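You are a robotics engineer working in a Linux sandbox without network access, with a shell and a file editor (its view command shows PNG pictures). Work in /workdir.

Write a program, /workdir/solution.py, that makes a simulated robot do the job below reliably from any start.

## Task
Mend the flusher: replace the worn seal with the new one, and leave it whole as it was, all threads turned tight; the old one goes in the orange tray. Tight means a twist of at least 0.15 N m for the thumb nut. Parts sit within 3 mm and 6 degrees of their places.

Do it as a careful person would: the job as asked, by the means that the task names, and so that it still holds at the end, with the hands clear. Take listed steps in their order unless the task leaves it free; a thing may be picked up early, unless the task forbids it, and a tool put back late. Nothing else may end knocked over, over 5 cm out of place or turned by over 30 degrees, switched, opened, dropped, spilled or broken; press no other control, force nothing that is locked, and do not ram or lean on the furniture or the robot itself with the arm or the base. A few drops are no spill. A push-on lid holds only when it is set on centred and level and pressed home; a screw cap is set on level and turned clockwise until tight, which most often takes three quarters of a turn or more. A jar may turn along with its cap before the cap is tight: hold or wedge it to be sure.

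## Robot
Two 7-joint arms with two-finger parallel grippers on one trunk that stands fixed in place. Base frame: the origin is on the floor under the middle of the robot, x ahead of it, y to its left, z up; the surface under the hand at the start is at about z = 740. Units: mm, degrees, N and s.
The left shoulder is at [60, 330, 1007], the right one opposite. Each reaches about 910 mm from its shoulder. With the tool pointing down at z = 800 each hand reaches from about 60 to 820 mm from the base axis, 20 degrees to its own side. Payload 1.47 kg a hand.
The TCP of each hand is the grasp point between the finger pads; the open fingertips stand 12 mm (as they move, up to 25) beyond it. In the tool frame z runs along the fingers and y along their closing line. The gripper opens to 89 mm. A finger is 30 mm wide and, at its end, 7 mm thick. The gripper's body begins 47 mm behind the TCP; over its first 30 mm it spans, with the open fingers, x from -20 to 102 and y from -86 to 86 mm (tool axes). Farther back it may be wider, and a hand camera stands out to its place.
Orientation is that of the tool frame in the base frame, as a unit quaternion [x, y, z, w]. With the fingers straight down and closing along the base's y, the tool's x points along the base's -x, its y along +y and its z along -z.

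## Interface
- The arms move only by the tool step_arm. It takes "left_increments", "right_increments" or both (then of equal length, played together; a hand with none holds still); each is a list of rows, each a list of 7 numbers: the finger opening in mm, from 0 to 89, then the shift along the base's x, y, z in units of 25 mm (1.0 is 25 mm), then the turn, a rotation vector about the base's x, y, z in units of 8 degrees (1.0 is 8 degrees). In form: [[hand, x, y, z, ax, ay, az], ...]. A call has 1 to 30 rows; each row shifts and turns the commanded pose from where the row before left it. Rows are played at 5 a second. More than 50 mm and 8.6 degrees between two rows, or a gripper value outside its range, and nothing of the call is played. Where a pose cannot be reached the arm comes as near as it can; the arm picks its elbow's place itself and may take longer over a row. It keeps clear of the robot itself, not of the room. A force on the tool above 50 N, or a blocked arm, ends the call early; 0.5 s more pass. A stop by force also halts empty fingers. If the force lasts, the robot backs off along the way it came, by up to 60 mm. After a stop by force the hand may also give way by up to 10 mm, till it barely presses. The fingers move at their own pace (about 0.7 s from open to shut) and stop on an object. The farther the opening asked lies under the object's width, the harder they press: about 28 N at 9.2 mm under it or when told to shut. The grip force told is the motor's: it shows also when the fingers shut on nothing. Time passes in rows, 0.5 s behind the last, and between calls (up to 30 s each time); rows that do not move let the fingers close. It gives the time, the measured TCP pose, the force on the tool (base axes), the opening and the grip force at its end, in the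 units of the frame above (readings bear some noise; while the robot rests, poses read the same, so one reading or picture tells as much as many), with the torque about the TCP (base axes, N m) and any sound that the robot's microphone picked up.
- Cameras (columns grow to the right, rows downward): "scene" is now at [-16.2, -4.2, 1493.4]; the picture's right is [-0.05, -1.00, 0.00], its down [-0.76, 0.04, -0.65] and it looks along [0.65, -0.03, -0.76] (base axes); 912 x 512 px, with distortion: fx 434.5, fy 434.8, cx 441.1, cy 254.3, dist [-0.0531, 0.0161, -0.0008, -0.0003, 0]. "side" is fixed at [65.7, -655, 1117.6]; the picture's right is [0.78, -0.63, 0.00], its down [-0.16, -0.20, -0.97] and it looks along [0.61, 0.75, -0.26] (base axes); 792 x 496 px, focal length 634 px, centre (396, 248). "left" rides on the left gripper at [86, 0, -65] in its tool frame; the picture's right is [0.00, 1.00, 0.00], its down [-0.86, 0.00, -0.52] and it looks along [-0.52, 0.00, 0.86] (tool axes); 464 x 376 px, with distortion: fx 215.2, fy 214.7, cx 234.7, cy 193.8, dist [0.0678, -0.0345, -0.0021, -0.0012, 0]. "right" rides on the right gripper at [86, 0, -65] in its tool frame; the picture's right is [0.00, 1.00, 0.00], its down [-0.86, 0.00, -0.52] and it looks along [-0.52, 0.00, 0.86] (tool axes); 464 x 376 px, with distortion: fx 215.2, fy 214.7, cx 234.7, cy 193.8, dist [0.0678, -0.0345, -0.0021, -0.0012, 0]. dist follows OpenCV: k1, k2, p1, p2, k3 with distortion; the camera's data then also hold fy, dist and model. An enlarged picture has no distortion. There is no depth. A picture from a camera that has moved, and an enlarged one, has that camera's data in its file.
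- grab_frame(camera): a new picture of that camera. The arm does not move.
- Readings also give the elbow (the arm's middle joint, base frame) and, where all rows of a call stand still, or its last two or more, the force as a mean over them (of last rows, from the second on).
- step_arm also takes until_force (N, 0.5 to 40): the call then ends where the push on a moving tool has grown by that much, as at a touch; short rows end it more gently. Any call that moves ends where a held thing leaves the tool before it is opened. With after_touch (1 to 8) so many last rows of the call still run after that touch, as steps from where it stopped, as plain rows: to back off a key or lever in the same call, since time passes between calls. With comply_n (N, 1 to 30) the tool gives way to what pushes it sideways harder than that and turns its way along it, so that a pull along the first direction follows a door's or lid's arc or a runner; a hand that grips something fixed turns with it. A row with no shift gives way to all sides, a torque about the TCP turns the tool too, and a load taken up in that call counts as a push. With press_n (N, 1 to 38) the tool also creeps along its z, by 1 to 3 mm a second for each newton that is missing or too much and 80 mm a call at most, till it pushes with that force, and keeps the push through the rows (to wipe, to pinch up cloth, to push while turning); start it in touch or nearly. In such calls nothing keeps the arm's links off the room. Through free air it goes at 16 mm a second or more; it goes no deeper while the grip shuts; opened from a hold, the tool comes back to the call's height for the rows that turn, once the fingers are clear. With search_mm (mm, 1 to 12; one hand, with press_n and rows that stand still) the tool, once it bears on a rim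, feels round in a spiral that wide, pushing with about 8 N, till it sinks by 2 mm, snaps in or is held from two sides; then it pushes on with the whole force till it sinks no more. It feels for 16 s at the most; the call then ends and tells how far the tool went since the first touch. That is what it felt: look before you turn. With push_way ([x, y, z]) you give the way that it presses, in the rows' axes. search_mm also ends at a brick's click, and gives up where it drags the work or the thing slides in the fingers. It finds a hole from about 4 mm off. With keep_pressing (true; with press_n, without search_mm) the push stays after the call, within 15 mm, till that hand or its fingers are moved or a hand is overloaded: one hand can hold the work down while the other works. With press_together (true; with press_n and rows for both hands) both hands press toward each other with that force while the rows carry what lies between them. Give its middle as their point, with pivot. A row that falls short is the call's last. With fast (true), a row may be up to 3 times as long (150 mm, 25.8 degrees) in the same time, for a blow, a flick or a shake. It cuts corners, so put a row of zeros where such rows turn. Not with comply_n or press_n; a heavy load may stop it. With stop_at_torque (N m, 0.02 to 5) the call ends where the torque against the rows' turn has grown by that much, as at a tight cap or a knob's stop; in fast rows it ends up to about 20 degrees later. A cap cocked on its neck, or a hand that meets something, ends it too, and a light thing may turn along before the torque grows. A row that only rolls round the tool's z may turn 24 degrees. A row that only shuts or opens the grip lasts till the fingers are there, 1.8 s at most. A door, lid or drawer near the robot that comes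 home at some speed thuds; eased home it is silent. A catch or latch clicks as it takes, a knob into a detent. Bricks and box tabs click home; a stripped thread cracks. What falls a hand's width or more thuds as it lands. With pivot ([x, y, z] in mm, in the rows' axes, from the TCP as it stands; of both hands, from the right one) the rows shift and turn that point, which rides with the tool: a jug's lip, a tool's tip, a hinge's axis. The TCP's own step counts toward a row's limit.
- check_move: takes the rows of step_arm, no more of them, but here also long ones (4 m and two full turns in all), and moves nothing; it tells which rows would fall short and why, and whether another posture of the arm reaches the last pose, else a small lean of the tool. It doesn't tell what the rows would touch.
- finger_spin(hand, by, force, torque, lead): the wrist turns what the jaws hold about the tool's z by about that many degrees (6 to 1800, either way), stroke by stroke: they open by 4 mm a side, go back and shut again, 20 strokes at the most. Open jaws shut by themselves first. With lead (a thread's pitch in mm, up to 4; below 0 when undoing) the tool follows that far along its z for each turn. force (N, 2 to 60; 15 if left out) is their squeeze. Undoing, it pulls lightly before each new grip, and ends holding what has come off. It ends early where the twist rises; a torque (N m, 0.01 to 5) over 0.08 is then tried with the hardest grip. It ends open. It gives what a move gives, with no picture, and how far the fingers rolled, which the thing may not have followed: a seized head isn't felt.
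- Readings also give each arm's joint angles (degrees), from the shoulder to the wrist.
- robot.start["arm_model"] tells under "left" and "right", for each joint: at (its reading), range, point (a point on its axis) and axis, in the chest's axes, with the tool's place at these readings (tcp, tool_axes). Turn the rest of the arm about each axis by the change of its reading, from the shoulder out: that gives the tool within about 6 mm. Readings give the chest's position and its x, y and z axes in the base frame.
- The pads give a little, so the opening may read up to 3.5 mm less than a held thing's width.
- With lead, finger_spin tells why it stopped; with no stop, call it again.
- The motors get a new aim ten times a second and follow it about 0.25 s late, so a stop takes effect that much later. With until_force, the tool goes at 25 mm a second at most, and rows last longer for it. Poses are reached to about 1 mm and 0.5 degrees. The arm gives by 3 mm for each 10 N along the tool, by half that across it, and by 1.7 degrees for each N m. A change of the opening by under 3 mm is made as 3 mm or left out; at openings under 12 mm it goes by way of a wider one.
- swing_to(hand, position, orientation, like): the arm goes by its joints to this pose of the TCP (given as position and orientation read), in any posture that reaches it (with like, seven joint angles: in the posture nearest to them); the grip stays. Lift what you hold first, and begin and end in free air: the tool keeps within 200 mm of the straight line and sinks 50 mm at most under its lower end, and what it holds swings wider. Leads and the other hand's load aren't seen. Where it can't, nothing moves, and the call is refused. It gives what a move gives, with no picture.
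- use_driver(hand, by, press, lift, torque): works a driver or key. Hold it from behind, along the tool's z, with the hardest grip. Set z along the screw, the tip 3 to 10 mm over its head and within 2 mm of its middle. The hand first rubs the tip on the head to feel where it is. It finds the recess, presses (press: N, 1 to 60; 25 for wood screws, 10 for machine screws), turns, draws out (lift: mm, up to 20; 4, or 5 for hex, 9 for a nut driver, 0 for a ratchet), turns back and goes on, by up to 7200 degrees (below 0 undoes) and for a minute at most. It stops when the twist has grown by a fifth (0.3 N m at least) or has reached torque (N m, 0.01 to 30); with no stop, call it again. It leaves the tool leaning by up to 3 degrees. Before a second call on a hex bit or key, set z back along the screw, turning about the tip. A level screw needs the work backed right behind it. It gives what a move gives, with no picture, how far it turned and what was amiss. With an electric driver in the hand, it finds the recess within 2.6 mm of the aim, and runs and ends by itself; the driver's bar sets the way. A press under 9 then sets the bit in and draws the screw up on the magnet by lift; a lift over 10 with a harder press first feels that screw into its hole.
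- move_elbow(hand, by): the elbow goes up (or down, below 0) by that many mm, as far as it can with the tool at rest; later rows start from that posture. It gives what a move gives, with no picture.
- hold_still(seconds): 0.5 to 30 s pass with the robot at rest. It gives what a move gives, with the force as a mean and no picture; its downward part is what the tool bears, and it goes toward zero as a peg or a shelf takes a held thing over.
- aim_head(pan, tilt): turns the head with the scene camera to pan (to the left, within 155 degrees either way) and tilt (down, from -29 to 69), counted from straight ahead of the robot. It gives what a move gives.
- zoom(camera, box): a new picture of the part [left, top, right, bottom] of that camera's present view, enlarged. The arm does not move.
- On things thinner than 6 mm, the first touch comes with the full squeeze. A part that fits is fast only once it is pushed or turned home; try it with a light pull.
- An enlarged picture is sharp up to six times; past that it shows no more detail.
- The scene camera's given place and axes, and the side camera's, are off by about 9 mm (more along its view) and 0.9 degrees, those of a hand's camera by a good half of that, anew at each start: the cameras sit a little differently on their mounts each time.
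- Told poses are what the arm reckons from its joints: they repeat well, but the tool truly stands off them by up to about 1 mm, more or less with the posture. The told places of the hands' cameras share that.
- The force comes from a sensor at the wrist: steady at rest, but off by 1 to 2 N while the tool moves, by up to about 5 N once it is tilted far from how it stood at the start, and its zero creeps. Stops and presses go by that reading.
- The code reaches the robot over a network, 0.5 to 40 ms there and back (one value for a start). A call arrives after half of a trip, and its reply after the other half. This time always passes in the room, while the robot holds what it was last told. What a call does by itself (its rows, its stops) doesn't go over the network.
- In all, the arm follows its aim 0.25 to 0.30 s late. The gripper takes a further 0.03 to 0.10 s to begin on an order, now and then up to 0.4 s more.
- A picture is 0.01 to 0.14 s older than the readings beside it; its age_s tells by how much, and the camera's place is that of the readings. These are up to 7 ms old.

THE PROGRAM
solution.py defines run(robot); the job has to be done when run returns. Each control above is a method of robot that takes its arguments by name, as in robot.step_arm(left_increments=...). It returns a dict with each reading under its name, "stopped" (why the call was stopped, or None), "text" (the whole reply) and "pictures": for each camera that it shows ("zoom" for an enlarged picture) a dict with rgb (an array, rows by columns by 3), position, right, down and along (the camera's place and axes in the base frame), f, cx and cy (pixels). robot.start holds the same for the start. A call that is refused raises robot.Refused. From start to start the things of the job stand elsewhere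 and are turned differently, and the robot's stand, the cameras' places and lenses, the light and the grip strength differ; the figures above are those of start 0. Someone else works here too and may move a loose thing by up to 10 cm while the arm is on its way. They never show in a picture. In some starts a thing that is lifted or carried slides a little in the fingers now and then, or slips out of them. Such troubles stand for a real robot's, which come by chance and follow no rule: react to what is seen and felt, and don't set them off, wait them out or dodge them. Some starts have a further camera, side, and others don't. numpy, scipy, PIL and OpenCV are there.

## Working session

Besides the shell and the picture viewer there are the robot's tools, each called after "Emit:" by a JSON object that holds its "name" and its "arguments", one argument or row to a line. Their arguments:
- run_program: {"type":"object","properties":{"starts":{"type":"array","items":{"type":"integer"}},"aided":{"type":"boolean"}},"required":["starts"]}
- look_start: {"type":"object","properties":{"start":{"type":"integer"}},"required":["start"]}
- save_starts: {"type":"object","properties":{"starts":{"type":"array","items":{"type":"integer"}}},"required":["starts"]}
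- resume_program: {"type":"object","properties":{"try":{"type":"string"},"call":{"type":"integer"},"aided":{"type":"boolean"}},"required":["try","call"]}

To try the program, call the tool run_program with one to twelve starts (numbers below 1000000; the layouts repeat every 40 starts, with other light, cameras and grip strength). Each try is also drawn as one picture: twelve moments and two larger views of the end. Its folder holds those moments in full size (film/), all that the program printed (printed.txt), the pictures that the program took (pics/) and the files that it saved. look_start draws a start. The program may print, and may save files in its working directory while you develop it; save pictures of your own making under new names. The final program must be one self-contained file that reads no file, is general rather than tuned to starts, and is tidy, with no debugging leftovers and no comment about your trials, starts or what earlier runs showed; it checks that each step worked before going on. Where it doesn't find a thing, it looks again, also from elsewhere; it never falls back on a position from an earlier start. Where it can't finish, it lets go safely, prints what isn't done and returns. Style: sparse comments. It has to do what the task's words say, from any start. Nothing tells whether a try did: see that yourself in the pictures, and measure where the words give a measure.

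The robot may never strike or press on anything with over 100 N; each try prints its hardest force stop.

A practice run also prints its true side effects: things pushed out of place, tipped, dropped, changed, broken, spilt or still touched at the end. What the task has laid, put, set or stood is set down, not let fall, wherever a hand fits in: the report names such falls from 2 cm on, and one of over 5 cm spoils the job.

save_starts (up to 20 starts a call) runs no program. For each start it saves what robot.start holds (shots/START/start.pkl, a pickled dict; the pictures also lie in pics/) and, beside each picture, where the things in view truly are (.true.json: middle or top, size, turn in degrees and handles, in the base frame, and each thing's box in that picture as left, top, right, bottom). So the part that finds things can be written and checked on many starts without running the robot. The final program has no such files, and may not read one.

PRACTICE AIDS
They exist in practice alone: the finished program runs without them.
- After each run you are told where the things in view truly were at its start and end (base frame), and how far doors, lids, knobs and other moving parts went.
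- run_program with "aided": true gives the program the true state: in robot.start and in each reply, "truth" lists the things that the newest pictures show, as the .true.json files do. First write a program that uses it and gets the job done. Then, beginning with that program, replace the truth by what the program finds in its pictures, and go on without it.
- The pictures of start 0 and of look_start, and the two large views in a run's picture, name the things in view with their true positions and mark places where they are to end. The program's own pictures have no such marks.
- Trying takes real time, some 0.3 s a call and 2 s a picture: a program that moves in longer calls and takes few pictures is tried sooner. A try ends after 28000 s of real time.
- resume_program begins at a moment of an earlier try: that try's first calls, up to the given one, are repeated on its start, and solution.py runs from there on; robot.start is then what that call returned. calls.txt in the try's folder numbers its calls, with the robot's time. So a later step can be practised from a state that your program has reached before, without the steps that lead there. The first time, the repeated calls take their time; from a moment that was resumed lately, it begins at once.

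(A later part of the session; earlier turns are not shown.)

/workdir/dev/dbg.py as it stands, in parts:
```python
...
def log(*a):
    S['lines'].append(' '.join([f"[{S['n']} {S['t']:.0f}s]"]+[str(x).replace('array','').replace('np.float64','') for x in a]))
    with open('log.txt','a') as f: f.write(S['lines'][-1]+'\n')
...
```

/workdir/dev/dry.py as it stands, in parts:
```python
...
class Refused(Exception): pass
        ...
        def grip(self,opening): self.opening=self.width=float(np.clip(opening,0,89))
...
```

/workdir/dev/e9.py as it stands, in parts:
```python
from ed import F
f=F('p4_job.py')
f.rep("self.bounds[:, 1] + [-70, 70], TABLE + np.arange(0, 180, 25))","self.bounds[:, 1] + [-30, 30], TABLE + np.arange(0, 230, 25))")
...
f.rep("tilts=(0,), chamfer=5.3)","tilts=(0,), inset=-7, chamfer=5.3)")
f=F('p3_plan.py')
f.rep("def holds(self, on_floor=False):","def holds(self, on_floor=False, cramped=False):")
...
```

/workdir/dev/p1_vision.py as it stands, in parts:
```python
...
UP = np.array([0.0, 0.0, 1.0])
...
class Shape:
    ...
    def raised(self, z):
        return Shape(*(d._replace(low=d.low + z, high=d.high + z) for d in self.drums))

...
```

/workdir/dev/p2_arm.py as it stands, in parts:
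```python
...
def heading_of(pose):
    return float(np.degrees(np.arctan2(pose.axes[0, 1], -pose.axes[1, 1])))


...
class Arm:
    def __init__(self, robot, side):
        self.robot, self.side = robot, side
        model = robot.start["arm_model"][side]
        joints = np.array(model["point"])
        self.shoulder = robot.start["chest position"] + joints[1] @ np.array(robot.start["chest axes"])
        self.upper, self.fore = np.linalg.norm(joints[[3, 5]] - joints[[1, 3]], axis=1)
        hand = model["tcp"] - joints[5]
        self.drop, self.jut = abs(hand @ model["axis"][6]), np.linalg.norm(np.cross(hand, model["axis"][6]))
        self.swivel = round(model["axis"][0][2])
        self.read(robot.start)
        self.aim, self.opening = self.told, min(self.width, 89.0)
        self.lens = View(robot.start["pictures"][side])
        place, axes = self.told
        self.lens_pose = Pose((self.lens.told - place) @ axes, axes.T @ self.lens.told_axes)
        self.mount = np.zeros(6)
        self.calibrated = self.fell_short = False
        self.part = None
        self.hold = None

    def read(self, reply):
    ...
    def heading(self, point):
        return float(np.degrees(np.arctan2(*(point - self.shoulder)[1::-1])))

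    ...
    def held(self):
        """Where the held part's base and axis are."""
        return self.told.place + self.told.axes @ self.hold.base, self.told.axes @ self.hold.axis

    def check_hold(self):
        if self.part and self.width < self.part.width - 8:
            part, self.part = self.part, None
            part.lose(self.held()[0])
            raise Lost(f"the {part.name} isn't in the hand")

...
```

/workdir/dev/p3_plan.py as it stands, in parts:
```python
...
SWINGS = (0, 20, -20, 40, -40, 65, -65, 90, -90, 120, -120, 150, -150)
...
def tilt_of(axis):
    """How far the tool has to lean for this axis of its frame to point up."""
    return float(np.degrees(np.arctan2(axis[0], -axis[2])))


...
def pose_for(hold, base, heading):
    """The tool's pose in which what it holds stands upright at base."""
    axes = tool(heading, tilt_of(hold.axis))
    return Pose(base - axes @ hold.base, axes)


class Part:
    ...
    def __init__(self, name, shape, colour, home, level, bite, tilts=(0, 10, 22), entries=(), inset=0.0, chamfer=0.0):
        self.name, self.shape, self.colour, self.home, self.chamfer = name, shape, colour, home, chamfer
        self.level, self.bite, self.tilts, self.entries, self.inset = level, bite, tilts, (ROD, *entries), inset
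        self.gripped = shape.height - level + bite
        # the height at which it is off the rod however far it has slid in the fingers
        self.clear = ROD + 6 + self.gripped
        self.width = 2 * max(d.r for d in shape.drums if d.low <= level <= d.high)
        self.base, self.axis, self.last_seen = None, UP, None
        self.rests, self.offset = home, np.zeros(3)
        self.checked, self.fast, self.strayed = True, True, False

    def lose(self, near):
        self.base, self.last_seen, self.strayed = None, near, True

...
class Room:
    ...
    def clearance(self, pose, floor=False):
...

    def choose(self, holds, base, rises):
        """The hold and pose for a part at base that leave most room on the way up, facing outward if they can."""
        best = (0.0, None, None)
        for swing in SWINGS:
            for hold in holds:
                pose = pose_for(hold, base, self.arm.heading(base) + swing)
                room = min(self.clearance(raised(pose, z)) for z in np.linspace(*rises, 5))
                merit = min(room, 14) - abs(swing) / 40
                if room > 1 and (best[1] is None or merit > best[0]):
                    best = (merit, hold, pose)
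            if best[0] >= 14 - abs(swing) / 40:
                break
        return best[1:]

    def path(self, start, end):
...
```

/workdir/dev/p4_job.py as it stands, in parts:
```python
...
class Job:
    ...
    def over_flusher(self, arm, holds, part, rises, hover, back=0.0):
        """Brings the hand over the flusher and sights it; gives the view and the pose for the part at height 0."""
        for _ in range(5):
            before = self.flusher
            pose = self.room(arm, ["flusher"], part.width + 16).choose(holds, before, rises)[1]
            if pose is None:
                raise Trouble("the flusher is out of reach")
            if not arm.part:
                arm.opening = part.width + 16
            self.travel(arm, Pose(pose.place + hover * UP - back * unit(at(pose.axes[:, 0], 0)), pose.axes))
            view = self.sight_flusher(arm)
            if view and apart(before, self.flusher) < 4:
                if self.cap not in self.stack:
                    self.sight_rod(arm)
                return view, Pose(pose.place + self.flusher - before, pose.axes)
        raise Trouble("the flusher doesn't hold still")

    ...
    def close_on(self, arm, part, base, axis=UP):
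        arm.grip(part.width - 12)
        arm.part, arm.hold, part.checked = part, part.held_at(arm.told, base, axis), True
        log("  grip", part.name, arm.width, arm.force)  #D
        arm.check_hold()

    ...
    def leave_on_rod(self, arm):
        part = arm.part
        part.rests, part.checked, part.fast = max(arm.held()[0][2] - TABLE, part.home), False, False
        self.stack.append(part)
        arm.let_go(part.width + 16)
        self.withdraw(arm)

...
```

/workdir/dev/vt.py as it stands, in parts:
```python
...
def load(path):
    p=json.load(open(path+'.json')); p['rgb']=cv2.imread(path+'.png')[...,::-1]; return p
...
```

```bash
cd /workdir/dev; cat dry.py; tail -45 dry_new.txt; nproc
```

```text
"""Planning-only simulation with perfect perception and random mishaps."""
import sys,pickle,time,traceback
import p4_job,dbg,p2_arm,p3_plan
from p4_job import *
np.set_printoptions(precision=0,suppress=True,linewidth=200)
L=pickle.load(open('layouts.pkl','rb')); REAL=pickle.load(open('real.pkl','rb'))
class Refused(Exception): pass
def simulate(s,seed=0,mishaps=0.0,verbose=False):
    lay=L[s%40]; rng=np.random.default_rng(seed*100+s); notes=[]; say=(lambda *a:print('   ',*a)) if verbose else (lambda *a:None)
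    def note(*a): notes.append(' '.join(map(str,a))); say(*a)
    p3_plan.log=lambda *a:None; p4_job.log=lambda *a: note(*a) if a[0]=='TROUBLE' else None
    p4_job.save_state=lambda job:None; p4_job.keep=lambda *a,**k:None; p4_job.print=lambda *a:None
    class R: start=lay['start']
    R.Refused=Refused
    true={}; stats=dict(moves=0,length=0.0,low=99,picks=0)
    def drop(arm):
        part=arm.part; b=arm.held()[0]
        for _ in range(200):
            spot=at(b+rng.normal(0,35,3),TABLE); axes=part.tumbles(); axis=UP if not axes or rng.random()<(0.9 if part.shape is SEAL else 0.4) else axes[rng.integers(len(axes))]*(rng.choice([1,-1]) if part.chamfer else 1) if rng.random()<0.7 else -UP if part.shape is not SEAL else UP
            base=part.resting(spot,axis)
            if cKDTree(np.vstack(job.things())).query(skin(part.shape,base,axis))[0].min()>7 and spot[0]>310: break
        else: return
        true[part]=(base,axis); arm.width=0; note('drop',part.name,base,np.round(axis*10))
    class A(Arm):
        def play(self,goal,step,**o):
            n=np.linalg.norm(goal.place-self.aim.place); stats['moves']+=1; stats['length']+=n
            if self.skeleton(goal)[2]<0: note('UNREACHABLE',goal.place)
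            fell=self.part and n>60 and apart(goal.place,self.aim.place)>30 and rng.random()<mishaps
            if fell: self.told=between(self.aim,goal,rng.random()); drop(self)
            self.aim=self.told=goal; self.stopped=''
            self.check_hold(); return True
        def feel(self,goal,force=4,step=5):
            if self.part and apart(self.held()[0],job.flusher)>20:
                floor=TABLE+4*(apart(self.held()[0],job.tray)<50)
                z=skin(self.part.shape,goal.place+goal.axes@self.hold.base,goal.axes@self.hold.axis)[:,2].min()
                if z<floor-0.5: self.play(raised(goal,floor-z),1); return False
            if self.part and apart(self.held()[0],job.flusher)<20:
                z=(goal.place+goal.axes@self.hold.base)[2]-TABLE-self.part.home-THREAD*(self.part is job.nut)
                if z<-0.5: self.play(raised(goal,-z),1); return False
            return self.play(goal,step)
        def grip(self,opening): self.opening=self.width=float(np.clip(opening,0,89))
        def let_go(self,opening):
            if self.part: 
                b,a=self.held(); true[self.part]=(b,a if abs(a[2])<0.9 else UP*np.sign(a[2]))
            Arm.let_go(self,opening)
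        def lift_elbow(self): pass
        def can_follow(self,path): return path is not None
        def swing(self,goal): self.aim=self.told=goal; self.joints=np.array(self.easy_posture(goal)); self.fell_short=False
        def look(self,points=None): return 'view'
    p4_job.Arm=A
    class J(Job):
        def survey(self):
            for arm in self.arms: arm.swing(self.aside(arm))
            places=grid(np.arange(290,1100,20.0),np.arange(-700,700,20.0),[TABLE]); edge=np.minimum(places[:,0]-280,700-np.abs(places[:,1]))
            table,board=REAL.get(s,((places,edge),lay['board']))
            self.note_places(lay['flusher'],lay['seal'],lay['tray'],table,board)
            true[self.new]=(lay['seal'],UP)
        def calibrate(self,arm,shape,guess,axis=UP):
            top=skin(shape,guess,axis)[:,2].max(); n=0
            for swing,height in((0,80),(50,35),(-50,35),(0,35),(25,60)):
                pose=self.vantage(arm,at(guess,top+height),swing)
                if pose is not None and n<4: self.travel(arm,pose); n+=1
            if n>=3: arm.calibrated=True
            else: note('poor calibration',n)
            if arm is not self.arm: note('second arm')
            return guess
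        def close_on(self,arm,part,base,axis=UP):
            part.checked=True; arm.width=part.width; arm.opening=part.width-12; arm.part,arm.hold=part,part.held_at(arm.told,base,axis); stats['picks']+=1
            say('grip',arm.side,part.name,base,'tilt',round(tilt_of(UP@arm.told.axes)),'swing',round((heading_of(arm.told)-arm.heading(base)+180)%360-180))
        def sight_flusher(self,arm): return 'view'
        def sight_rod(self,arm): pass
        def feel_floor(self,arm,pose,part): self.reach_down(arm,pose,part)
        def on_rod(self,view,part): return self.flusher+part.home*UP if part not in true or apart(true[part][0],self.flusher)<10 else None
        def sight_hold(self,arm): return False
        def sight_part(self,arm,part,afresh=True):
            b,a=true[part]
            if apart(b,part.base)>30: part.lose(part.base); raise Lost('moved '+part.name)
            part.base,part.axis=b,a
        def spot_part(self,view,part,near,radius,axes,floors):
            if apart(true[part][0],near)<radius: part.base,part.axis=true[part]; return True
        def unscrew(self,pose): self.close_on(self.arm,self.nut,self.flusher+self.nut.home*UP)
        def press_cap(self): self.cap.fast=True
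        def tighten(self): self.over_part(self.arm,self.nut); self.nut.fast=True
        def set_down(self,arm,place):
            part=arm.part; Job.set_down(self,arm,place); say('down',arm.side,part.name,place,np.round(part.axis*10))
            if part is not self.worn and rng.random()<mishaps/2:
                for _ in range(50):
                    b=true[part][0]+at(rng.uniform(-70,70,2),0)
                    if cKDTree(np.vstack(self.things([part]))).query(skin(part.shape,b,true[part][1]))[0].min()>10 and b[0]>310:
                        true[part]=(b,true[part][1]); note('shifted',part.name,b); break
    job=J(R); p4_job.tray_in=lambda *a:(job.tray,True)
    t0=time.time(); end='ok'
    try: job.work()
    except Trouble as t:
        end='FAIL '+str(t)
        if verbose=='job': return job
    except Exception: end='CRASH '+traceback.format_exc()
    try: job.finish()
    except Exception: end+=' CRASH '+traceback.format_exc()
    return f"{s}/{seed} {end} picks {stats['picks']} len {stats['length']/1000:.0f} cpu {time.time()-t0:.0f} {[n for n in notes if not n.startswith(('TROUBLE','second'))][-3:] if end!='ok' or not mishaps else [n for n in notes if n.startswith(('TROUBLE','UNREACH','poor')) and 'left the' not in n and 'moved' not in n]}"
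if __name__=='__main__':
    from multiprocessing import Pool
    starts=eval(sys.argv[1]); mis=float(sys.argv[2]) if len(sys.argv)>2 else 0; seed=eval(sys.argv[3]) if len(sys.argv)>3 else 0
    if isinstance(starts,int): print(simulate(starts,seed,mis,True))
    else:
        with Pool(2) as p:
            for r in p.starmap(simulate,[(s,k,mis) for s in starts for k in ([seed] if isinstance(seed,int) else seed)],1): print(r[:520])
137/1 ok picks 13 len 11 cpu 2 ["TROUBLE the rod cap isn't in the hand"]
138/0 ok picks 14 len 12 cpu 2 ["TROUBLE the valve cage isn't in the hand"]
138/1 ok picks 16 len 12 cpu 2 ["TROUBLE the float isn't in the hand", "TROUBLE the float isn't in the hand", "TROUBLE the thumb nut isn't in the hand"]
139/0 ok picks 17 len 12 cpu 3 ["TROUBLE the thumb nut isn't in the hand", "TROUBLE the valve cage isn't in the hand", "TROUBLE the valve cage isn't in the hand", "TROUBLE the valve cage isn't in the hand"]
139/1 ok picks 19 len 13 cpu 4 ["TROUBLE the rod cap isn't in the hand", "TROUBLE the float isn't in the hand", "TROUBLE the lift tube isn't in the hand"]
140/0 ok picks 25 len 24 cpu 6 ["TROUBLE the float isn't in the hand", "TROUBLE the lift tube isn't in the hand", "TROUBLE the worn seal isn't in the hand", "TROUBLE the worn seal isn't in the hand", "TROUBLE the lift tube isn't in the hand", "TROUBLE the lift tube isn't in the hand", "TROUBLE the lift tube isn't on the rod", "TROUBLE the float isn't in the hand", "TROUBLE the valve cage isn't in the hand"]
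140/1 ok picks 16 len 13 cpu 3 ["TROUBLE the rod cap isn't in the hand", "TROUBLE the lift tube isn't in the hand", "TROUBLE the lift tube isn't on the rod", "TROUBLE the valve cage isn't in the hand", "TROUBLE the valve cage isn't on the rod"]
141/0 ok picks 14 len 12 cpu 3 ["TROUBLE the float isn't in the hand", "TROUBLE the valve cage isn't in the hand", "TROUBLE the valve cage isn't on the rod", "TROUBLE the rod cap isn't in the hand"]
141/1 ok picks 20 len 14 cpu 4 ["TROUBLE the valve cage isn't in the hand", "TROUBLE the float isn't in the hand", "TROUBLE the thumb nut isn't in the hand", "TROUBLE the thumb nut isn't on the rod", "TROUBLE the rod cap isn't in the hand"]
142/0 FAIL the rod cap is out of reach picks 14 len 12 cpu 3 ['shifted valve cage [607. 260. 740.]', 'drop float [678.  61. 762.] [-9.  5.  0.]', 'drop float [531. -10. 762.] [-5. -9. -0.]']
142/1 ok picks 17 len 13 cpu 3 ["TROUBLE the rod cap isn't in the hand", "TROUBLE the lift tube isn't in the hand", "TROUBLE the rod cap isn't in the hand", "TROUBLE the rod cap isn't on the rod"]
143/0 FAIL the lift tube is out of reach picks 8 len 9 cpu 2 ['drop valve cage [485. 264. 740.] [ 0.  0. 10.]', 'drop lift tube [461. 325. 762.] [10.  0. -2.]']
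143/1 ok picks 12 len 12 cpu 2 ["TROUBLE the float isn't in the hand"]
144/0 ok picks 17 len 13 cpu 4 ["TROUBLE the rod cap isn't in the hand", "TROUBLE the lift tube isn't in the hand", "TROUBLE the lift tube isn't in the hand"]
144/1 FAIL the rod cap is out of reach picks 16 len 14 cpu 3 ['drop worn seal [544. -39. 740.] [ 0.  0. 10.]', 'drop float [387. 372. 762.] [10. -3. -0.]', 'drop thumb nut [467. 206. 740.] [ 0.  0. 10.]']
145/0 ok picks 17 len 13 cpu 3 ["TROUBLE the rod cap isn't in the hand", "TROUBLE the rod cap isn't on the rod", "TROUBLE the rod cap isn't in the hand", "TROUBLE the rod cap isn't on the rod"]
145/1 ok picks 18 len 13 cpu 4 ["TROUBLE the thumb nut isn't in the hand", "TROUBLE the float isn't in the hand", "TROUBLE the float isn't on the rod", "TROUBLE the float isn't in the hand", "TROUBLE the float isn't on the rod"]
146/0 FAIL the float is out of reach picks 9 len 12 cpu 2 ['drop valve cage [499. -12. 740.] [ 0.  0. 10.]', 'drop float [450.  66. 762.] [7. 7. 0.]', 'drop worn seal [625. -30. 740.] [ 0.  0. 10.]']
146/1 ok picks 16 len 12 cpu 3 ["TROUBLE the lift tube isn't in the hand", "TROUBLE the valve cage isn't in the hand", "TROUBLE the valve cage isn't in the hand"]
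147/0 ok picks 16 len 16 cpu 3 ["TROUBLE the valve cage isn't in the hand", "TROUBLE the float isn't in the hand", "TROUBLE the worn seal isn't in the hand", "TROUBLE the new seal isn't in the hand", "TROUBLE the new seal isn't in the hand"]
147/1 ok picks 12 len 13 cpu 2 []
148/0 ok picks 18 len 13 cpu 4 ["TROUBLE the float isn't in the hand", "TROUBLE the float isn't in the hand", "TROUBLE the valve cage isn't in the hand", "TROUBLE the valve cage isn't in the hand"]
148/1 ok picks 13 len 11 cpu 3 ["TROUBLE the valve cage isn't in the hand"]
149/0 ok picks 17 len 22 cpu 4 ["TROUBLE the rod cap isn't in the hand", "TROUBLE the worn seal isn't in the hand", "TROUBLE the lift tube isn't in the hand", "TROUBLE the valve cage isn't in the hand", "TROUBLE the valve cage isn't on the rod"]
149/1 ok picks 13 len 11 cpu 3 ["TROUBLE the thumb nut isn't in the hand", "TROUBLE the float isn't in the hand", "TROUBLE the float isn't on the rod"]
150/0 ok picks 19 len 13 cpu 4 ["TROUBLE the rod cap isn't in the hand", "TROUBLE the float isn't in the hand", "TROUBLE the float isn't on the rod", "TROUBLE the float isn't in the hand"]
150/1 ok picks 19 len 14 cpu 5 ["TROUBLE the thumb nut isn't in the hand", "TROUBLE the lift tube isn't in the hand", "TROUBLE the valve cage isn't in the hand", "TROUBLE the valve cage isn't on the rod", "TROUBLE the valve cage isn't in the hand", "TROUBLE the thumb nut isn't in the hand"]
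151/0 ok picks 16 len 12 cpu 3 ["TROUBLE the valve cage isn't in the hand", "TROUBLE the lift tube isn't in the hand", "TROUBLE the float isn't in the hand", "TROUBLE the thumb nut isn't in the hand", "TROUBLE the thumb nut isn't on the rod"]
151/1 ok picks 16 len 12 cpu 3 ["TROUBLE the lift tube isn't in the hand", "TROUBLE the new seal isn't in the hand", "TROUBLE the new seal isn't on the rod", "TROUBLE the lift tube isn't in the hand", "TROUBLE the lift tube isn't on the rod"]
152/0 ok picks 14 len 12 cpu 2 ["TROUBLE the lift tube isn't in the hand", "TROUBLE the lift tube isn't on the rod", "TROUBLE the float isn't in the hand", "TROUBLE the float isn't on the rod"]
152/1 ok picks 19 len 15 cpu 3 ["TROUBLE the new seal isn't in the hand", "TROUBLE the new seal isn't on the rod", "TROUBLE the new seal isn't in the hand", "TROUBLE the new seal isn't in the hand", "TROUBLE the new seal isn't in the hand", "TROUBLE the new seal isn't in the hand", "TROUBLE the float isn't in the hand"]
153/0 ok picks 16 len 14 cpu 3 ["TROUBLE the float isn't in the hand", "TROUBLE the new seal isn't in the hand"]
153/1 ok picks 20 len 18 cpu 3 ["TROUBLE the thumb nut isn't in the hand", "TROUBLE the worn seal isn't in the hand", "TROUBLE the lift tube isn't in the hand", "TROUBLE the lift tube isn't in the hand", "TROUBLE the rod cap isn't in the hand"]
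154/0 ok picks 17 len 24 cpu 13 ["TROUBLE the valve cage isn't in the hand", "TROUBLE the lift tube isn't in the hand", "TROUBLE the lift tube isn't on the rod", "TROUBLE the lift tube isn't in the hand", "TROUBLE the rod cap isn't in the hand", "TROUBLE the rod cap isn't on the rod"]
154/1 FAIL the right arm has no clear path picks 10 len 13 cpu 8 ['drop float [649. -55. 768.] [ -0.  -0. -10.]', 'drop new seal [ 760. -394.  740.] [ 0.  0. 10.]', 'shifted float [ 387. -601.  768.]']
155/0 FAIL the worn seal is out of reach picks 7 len 13 cpu 2 ['drop lift tube [ 606. -211.  794.] [ -0.  -0. -10.]', 'drop worn seal [ 563. -139.  740.] [ 0.  0. 10.]', 'drop worn seal [475. 202. 740.] [ 0.  0. 10.]']
155/1 ok picks 12 len 15 cpu 2 []
156/0 ok picks 19 len 14 cpu 3 ["TROUBLE the rod cap isn't in the hand", "TROUBLE the thumb nut isn't in the hand", "TROUBLE the lift tube isn't in the hand", "TROUBLE the float isn't in the hand", "TROUBLE the rod cap isn't in the hand"]
156/1 ok picks 13 len 13 cpu 2 ["TROUBLE the worn seal isn't in the hand"]
157/0 ok picks 15 len 15 cpu 2 ["TROUBLE the valve cage isn't in the hand", "TROUBLE the worn seal isn't in the hand", "TROUBLE the thumb nut isn't in the hand"]
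157/1 ok picks 12 len 12 cpu 2 ["TROUBLE the float isn't in the hand"]
158/0 ok picks 21 len 26 cpu 7 ["TROUBLE the lift tube isn't in the hand", "TROUBLE the worn seal isn't in the hand", "TROUBLE the new seal isn't in the hand", "TROUBLE the new seal isn't on the rod", "TROUBLE the valve cage isn't in the hand", "TROUBLE the valve cage isn't on the rod", "TROUBLE the thumb nut isn't in the hand", "TROUBLE the thumb nut isn't in the hand"]
158/1 FAIL the lift tube is out of reach picks 8 len 13 cpu 3 ['drop float [ 727. -343.  740.] [ 0.  0. 10.]', 'drop lift tube [436. 138. 740.] [ 0.  0. 10.]', 'drop lift tube [ 615. -139.  762.] [ 5. -8. -2.]']
159/0 ok picks 19 len 13 cpu 3 ["TROUBLE the float isn't in the hand", "TROUBLE the lift tube isn't in the hand", "TROUBLE the lift tube isn't on the rod", "TROUBLE the lift tube isn't in the hand", "TROUBLE the lift tube isn't on the rod"]
159/1 ok picks 15 len 14 cpu 3 ["TROUBLE the valve cage isn't in the hand", "TROUBLE the worn seal isn't in the hand", "TROUBLE the lift tube isn't in the hand", "TROUBLE the lift tube isn't on the rod", "TROUBLE the lift tube isn't in the hand"]
2
```

```bash
cd /workdir/dev; mkdir -p bak11; cp p1_vision.py p2_arm.py p3_plan.py p4_job.py dry.py bak11/
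python3 - <<'E'
def sub(f,a,b):
    s=open(f).read(); assert s.count(a)==1,(f,a,s.count(a)); open(f,'w').write(s.replace(a,b))
sub('p2_arm.py','''    def check_hold(self):
        if self.part and self.width < self.part.width - 8:
            part, self.part = self.part, None
            part.lose(self.held()[0])
''','''    def release(self):
        part, self.part = self.part, None
        part.turned += heading_of(self.told)
        return part

    def check_hold(self):
        if self.part and self.width < self.part.width - 8:
            part = self.release()
            part.lose(self.held()[0])
''')
sub('p2_arm.py','''        self.part = None
        self.grip(opening)
''','''        self.release()
        self.grip(opening)
''')
sub('p3_plan.py','''        self.rests, self.offset = home, np.zeros(3)
''','''        self.rests, self.offset = home, np.zeros(3)
        # degrees about the upright from how it was found; in the hand, counted from the hand's heading
        self.turned = 0.0
''')
sub('p3_plan.py','''    def choose(self, holds, base, rises):
        """The hold and pose for a part at base that leave most room on the way up, facing outward if they can."""
        best = (0.0, None, None)
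        for swing in SWINGS:
            for hold in holds:
                pose = pose_for(hold, base, self.arm.heading(base) + swing)
                room = min(self.clearance(raised(pose, z)) for z in np.linspace(*rises, 5))
                merit = min(room, 14) - abs(swing) / 40
                if room > 1 and (best[1] is None or merit > best[0]):
                    best = (merit, hold, pose)
            if best[0] >= 14 - abs(swing) / 40:
                break
        return best[1:]
''','''    def choose(self, holds, base, rises, favoured=()):
        """The hold and pose for a part at base that leave most room on the way up, if they can at a favoured heading
        and facing outward."""
        outward, best = self.arm.heading(base), (0.0, None, None)
        swings = [(heading - outward + 180) % 360 - 180 for heading in favoured]
        costs = [(abs(s) / 40 - 2, s) for s in swings if abs(s) <= max(SWINGS)] + [(abs(s) / 40, s) for s in SWINGS]
        for cost, swing in sorted(costs, key=lambda pair: pair[0]):
            for hold in holds:
                pose = pose_for(hold, base, outward + swing)
                room = min(self.clearance(raised(pose, z)) for z in np.linspace(*rises, 5))
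                merit = min(room, 14) - cost
                if room > 1 and (best[1] is None or merit > best[0]):
                    best = (merit, hold, pose)
            if best[0] >= 14 - cost:
                break
        return best[1:]
''')
sub('p4_job.py','''        for _ in range(5):
            before = self.flusher
            pose = self.room(arm, ["flusher"], part.width + 16).choose(holds, before, rises)[1]
''','''        # the cage goes back with its six windows where they were
        favoured = np.arange(0, 360, 60) - part.turned if arm.part is self.cage else ()
        for _ in range(5):
            before = self.flusher
            pose = self.room(arm, ["flusher"], part.width + 16).choose(holds, before, rises, favoured)[1]
''')
sub('p4_job.py','''        log("  grip", part.name, arm.width, arm.force)  #D
''','''        part.turned -= heading_of(arm.told)
        log("  grip", part.name, arm.width, arm.force)  #D
''')
sub('dry.py',"stats['picks']+=1\n","stats['picks']+=1; part.turned-=heading_of(arm.told)\n")
sub('dry.py','''{end} picks''','''{end} cage {job.cage.turned:.0f} {(job.cage.turned+30)%60-30:.0f} {stats.get('on')} picks''')
sub('dry.py','''        def press_cap(self)''','''        def leave_on_rod(self,arm):
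            if arm.part is self.cage:
                room=self.room(arm,['flusher'],74)
                stats['on']=(round((heading_of(arm.told)-arm.heading(self.flusher)+180)%360-180),round(tilt_of(UP@arm.told.axes)),round(min(room.clearance(raised(arm.told,z)) for z in np.linspace(0,123,5))))
            Job.leave_on_rod(self,arm)
        def press_cap(self)''')
E
python3 - <<'E'
import pickle
R=pickle.load(open('/workdir/dev/real.pkl','rb')); print(sorted(R))
E
timeout 560 python3 dry.py "list(range(120,160))" | cut -c1-150
```

```text
[50, 53, 54, 62, 63, 66, 67, 68, 71, 72, 76, 79, 80, 81, 82, 83, 85, 86, 90, 91, 96, 98, 99, 100, 103, 105, 110, 114, 120, 121, 122, 123, 124, 125, 126, 127, 128, 129, 130, 131, 132, 133, 134, 135, 136, 137, 138, 139, 140, 141, 142, 143, 144, 145, 146, 147, 148, 149, 150, 151, 152, 153, 154, 155, 156, 157, 158, 159, 170, 173, 178, 190, 193, 194, 198]
120/0 ok cage 0 0 (0, 0, 40) picks 12 len 11 cpu 3 []
121/0 ok cage 0 0 (0, 0, 30) picks 12 len 11 cpu 4 []
122/0 ok cage 0 0 (0, 0, 40) picks 12 len 10 cpu 4 []
123/0 ok cage 0 0 (0, 0, 40) picks 12 len 12 cpu 2 []
124/0 ok cage 0 0 (0, 0, 40) picks 12 len 10 cpu 3 []
125/0 ok cage -0 -0 (0, 0, 40) picks 12 len 10 cpu 3 []
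126/0 ok cage 0 0 (0, 0, 40) picks 12 len 12 cpu 2 []
127/0 ok cage 0 0 (0, 0, 40) picks 12 len 11 cpu 2 []
128/0 ok cage 0 0 (0, 0, 40) picks 12 len 11 cpu 2 []
129/0 ok cage 0 0 (0, 0, 40) picks 12 len 11 cpu 4 []
130/0 ok cage 0 0 (0, 0, 40) picks 12 len 14 cpu 5 []
131/0 ok cage -0 0 (0, 0, 40) picks 12 len 10 cpu 4 []
132/0 ok cage -0 -0 (0, 0, 40) picks 12 len 13 cpu 2 []
133/0 ok cage 0 0 (0, 0, 40) picks 12 len 14 cpu 3 []
134/0 ok cage 0 0 (0, 0, 40) picks 12 len 11 cpu 4 []
135/0 ok cage -0 -0 (0, 0, 40) picks 12 len 11 cpu 3 []
136/0 ok cage 0 0 (0, 10, 40) picks 12 len 11 cpu 2 []
137/0 ok cage 0 0 (0, 0, 40) picks 12 len 11 cpu 2 []
138/0 ok cage 0 0 (0, 0, 40) picks 12 len 11 cpu 2 []
139/0 ok cage -0 -0 (0, 0, 40) picks 12 len 10 cpu 4 []
140/0 ok cage 0 0 (0, 0, 40) picks 12 len 11 cpu 3 []
141/0 ok cage 0 0 (0, 0, 40) picks 12 len 11 cpu 4 []
142/0 ok cage 0 0 (0, 0, 40) picks 12 len 11 cpu 3 []
143/0 ok cage -0 -0 (0, 0, 29) picks 12 len 12 cpu 2 []
144/0 ok cage 0 0 (0, 0, 40) picks 12 len 10 cpu 4 []
145/0 ok cage -0 -0 (0, 0, 40) picks 12 len 11 cpu 3 []
146/0 ok cage 0 0 (0, 0, 40) picks 12 len 11 cpu 2 []
147/0 ok cage 0 0 (0, 0, 40) picks 12 len 13 cpu 2 []
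148/0 ok cage 0 0 (0, 0, 40) picks 12 len 11 cpu 3 []
149/0 ok cage 0 0 (0, 0, 40) picks 12 len 11 cpu 3 []
150/0 ok cage 0 0 (0, 0, 40) picks 12 len 10 cpu 4 []
151/0 ok cage 0 0 (0, 0, 40) picks 12 len 10 cpu 3 []
152/0 ok cage 0 0 (0, 10, 40) picks 12 len 11 cpu 3 []
153/0 ok cage 0 0 (0, 0, 40) picks 12 len 13 cpu 3 []
154/0 ok cage 0 0 (0, 0, 40) picks 12 len 15 cpu 5 []
155/0 ok cage 0 0 (0, 0, 40) picks 12 len 15 cpu 3 []
156/0 ok cage 0 0 (0, 0, 40) picks 12 len 11 cpu 2 []
157/0 ok cage 0 0 (0, 0, 40) picks 12 len 12 cpu 2 []
158/0 ok cage -120 0 (0, 22, 40) picks 12 len 15 cpu 4 []
159/0 ok cage 0 0 (0, 0, 40) picks 12 len 11 cpu 3 []
```

```bash
cd /workdir/dev; timeout 280 python3 dry.py "list(range(120,160))" 0.08 "[0]" > dry_e.txt; rm -rf /tmp/old; mkdir /tmp/old; cp bak11/*.py dbg.py layouts.pkl real.pkl /tmp/old/; (cd /tmp/old; timeout 280 python3 dry.py "list(range(120,160))" 0.08 "[0]" > /workdir/dev/dry_f.txt); echo new; grep -c " ok " dry_e.txt; grep -v " ok " dry_e.txt | cut -c1-110; echo old; grep -c " ok " dry_f.txt; grep -v " ok " dry_f.txt | cut -c1-110; grep " ok " dry_e.txt | awk '{print $1,$4,$5,$6,$7,$8}' | column -c 160
```

```text
new
37
128/0 FAIL the lift tube is out of reach cage -17 -17 None picks 9 len 8 cpu 3 ['drop thumb nut [648. 166. 752
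137/0 FAIL the rod cap is out of reach cage 0 0 (0, 0, 40) picks 17 len 14 cpu 3 ['drop thumb nut [492. 280. 7
142/0 FAIL the rod cap is out of reach cage -0 0 (0, 0, 39) picks 11 len 10 cpu 4 ['drop rod cap [784. 194. 74
old
37
128/0 FAIL the lift tube is out of reach picks 9 len 8 cpu 3 ['drop thumb nut [648. 166. 752.] [ -0.  -0. -10.
137/0 FAIL the rod cap is out of reach picks 17 len 14 cpu 4 ['drop thumb nut [492. 280. 754.] [ 3. 10.  0.]',
142/0 FAIL the rod cap is out of reach picks 11 len 10 cpu 4 ['drop rod cap [784. 194. 740.] [ 0.  0. 10.]']bash: column: command not found
```

```bash
cd /workdir/dev; grep " ok " dry_e.txt | awk '{printf "%s %s %s %s%s%s | ", $1,$4,$5,$6,$7,$8}'; echo; python3 build.py final; diff final_063.py ../solution.py; awk 'length>120' ../solution.py | wc -l; grep -n "#D\|log(\|keep(" ../solution.py
```

```text
120/0 0 0 (0,0,40) | 121/0 0 0 (0,0,30) | 122/0 0 0 (6,0,40) | 123/0 0 0 (0,0,40) | 124/0 0 0 (0,0,40) | 125/0 60 -0 (-28,0,40) | 126/0 0 0 (0,0,40) | 127/0 -60 0 (-20,0,40) | 129/0 0 0 (0,0,40) | 130/0 0 0 (0,0,40) | 131/0 -0 0 (0,0,40) | 132/0 -0 -0 (0,0,40) | 133/0 0 0 (0,0,40) | 134/0 0 0 (0,0,40) | 135/0 -0 -0 (0,0,40) | 136/0 0 0 (0,10,40) | 138/0 60 0 (-27,0,40) | 139/0 -60 -0 (-17,0,40) | 140/0 0 0 (0,0,40) | 141/0 0 0 (0,0,40) | 143/0 0 0 (11,0,28) | 144/0 0 0 (0,0,40) | 145/0 -0 -0 (0,0,40) | 146/0 0 0 (0,0,40) | 147/0 0 0 (0,0,40) | 148/0 -60 0 (18,0,40) | 149/0 0 0 (0,0,40) | 150/0 0 0 (0,0,40) | 151/0 -0 -0 (3,0,40) | 152/0 -0 -0 (21,10,40) | 153/0 0 0 (0,0,40) | 154/0 0 0 (-6,0,40) | 155/0 0 0 (0,0,40) | 156/0 0 0 (0,0,40) | 157/0 60 -0 (0,0,40) | 158/0 -120 0 (0,22,40) | 159/0 0 0 (0,0,40) | 
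1744 lines
597a598,602
>     def release(self):
>         part, self.part = self.part, None
>         part.turned += heading_of(self.told)
>         return part
> 
600c605
<             part, self.part = self.part, None
---
>             part = self.release()
630c635
<         self.part = None
---
>         self.release()
734a740,741
>         # degrees about the upright from how it was found; in the hand, counted from the hand's heading
>         self.turned = 0.0
859,862c866,872
<     def choose(self, holds, base, rises):
<         """The hold and pose for a part at base that leave most room on the way up, facing outward if they can."""
<         best = (0.0, None, None)
<         for swing in SWINGS:
---
>     def choose(self, holds, base, rises, favoured=()):
>         """The hold and pose for a part at base that leave most room on the way up, if they can at a favoured heading
>         and facing outward."""
>         outward, best = self.arm.heading(base), (0.0, None, None)
>         swings = [(heading - outward + 180) % 360 - 180 for heading in favoured]
>         costs = [(abs(s) / 40 - 2, s) for s in swings if abs(s) <= max(SWINGS)] + [(abs(s) / 40, s) for s in SWINGS]
>         for cost, swing in sorted(costs, key=lambda pair: pair[0]):
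864c874
<                 pose = pose_for(hold, base, self.arm.heading(base) + swing)
---
>                 pose = pose_for(hold, base, outward + swing)
866c876
<                 merit = min(room, 14) - abs(swing) / 40
---
>                 merit = min(room, 14) - cost
869c879
<             if best[0] >= 14 - abs(swing) / 40:
---
>             if best[0] >= 14 - cost:
1286a1297,1298
>         # the cage goes back with its six windows where they were
>         favoured = np.arange(0, 360, 60) - part.turned if arm.part is self.cage else ()
1289c1301
<             pose = self.room(arm, ["flusher"], part.width + 16).choose(holds, before, rises)[1]
---
>             pose = self.room(arm, ["flusher"], part.width + 16).choose(holds, before, rises, favoured)[1]
1323a1336
>         part.turned -= heading_of(arm.told)
0
369:            misfit = abs(np.log(stats[i, 4] / view.scale(place) ** 2 / area))
434:    levels = np.log(rgb + 8)
```

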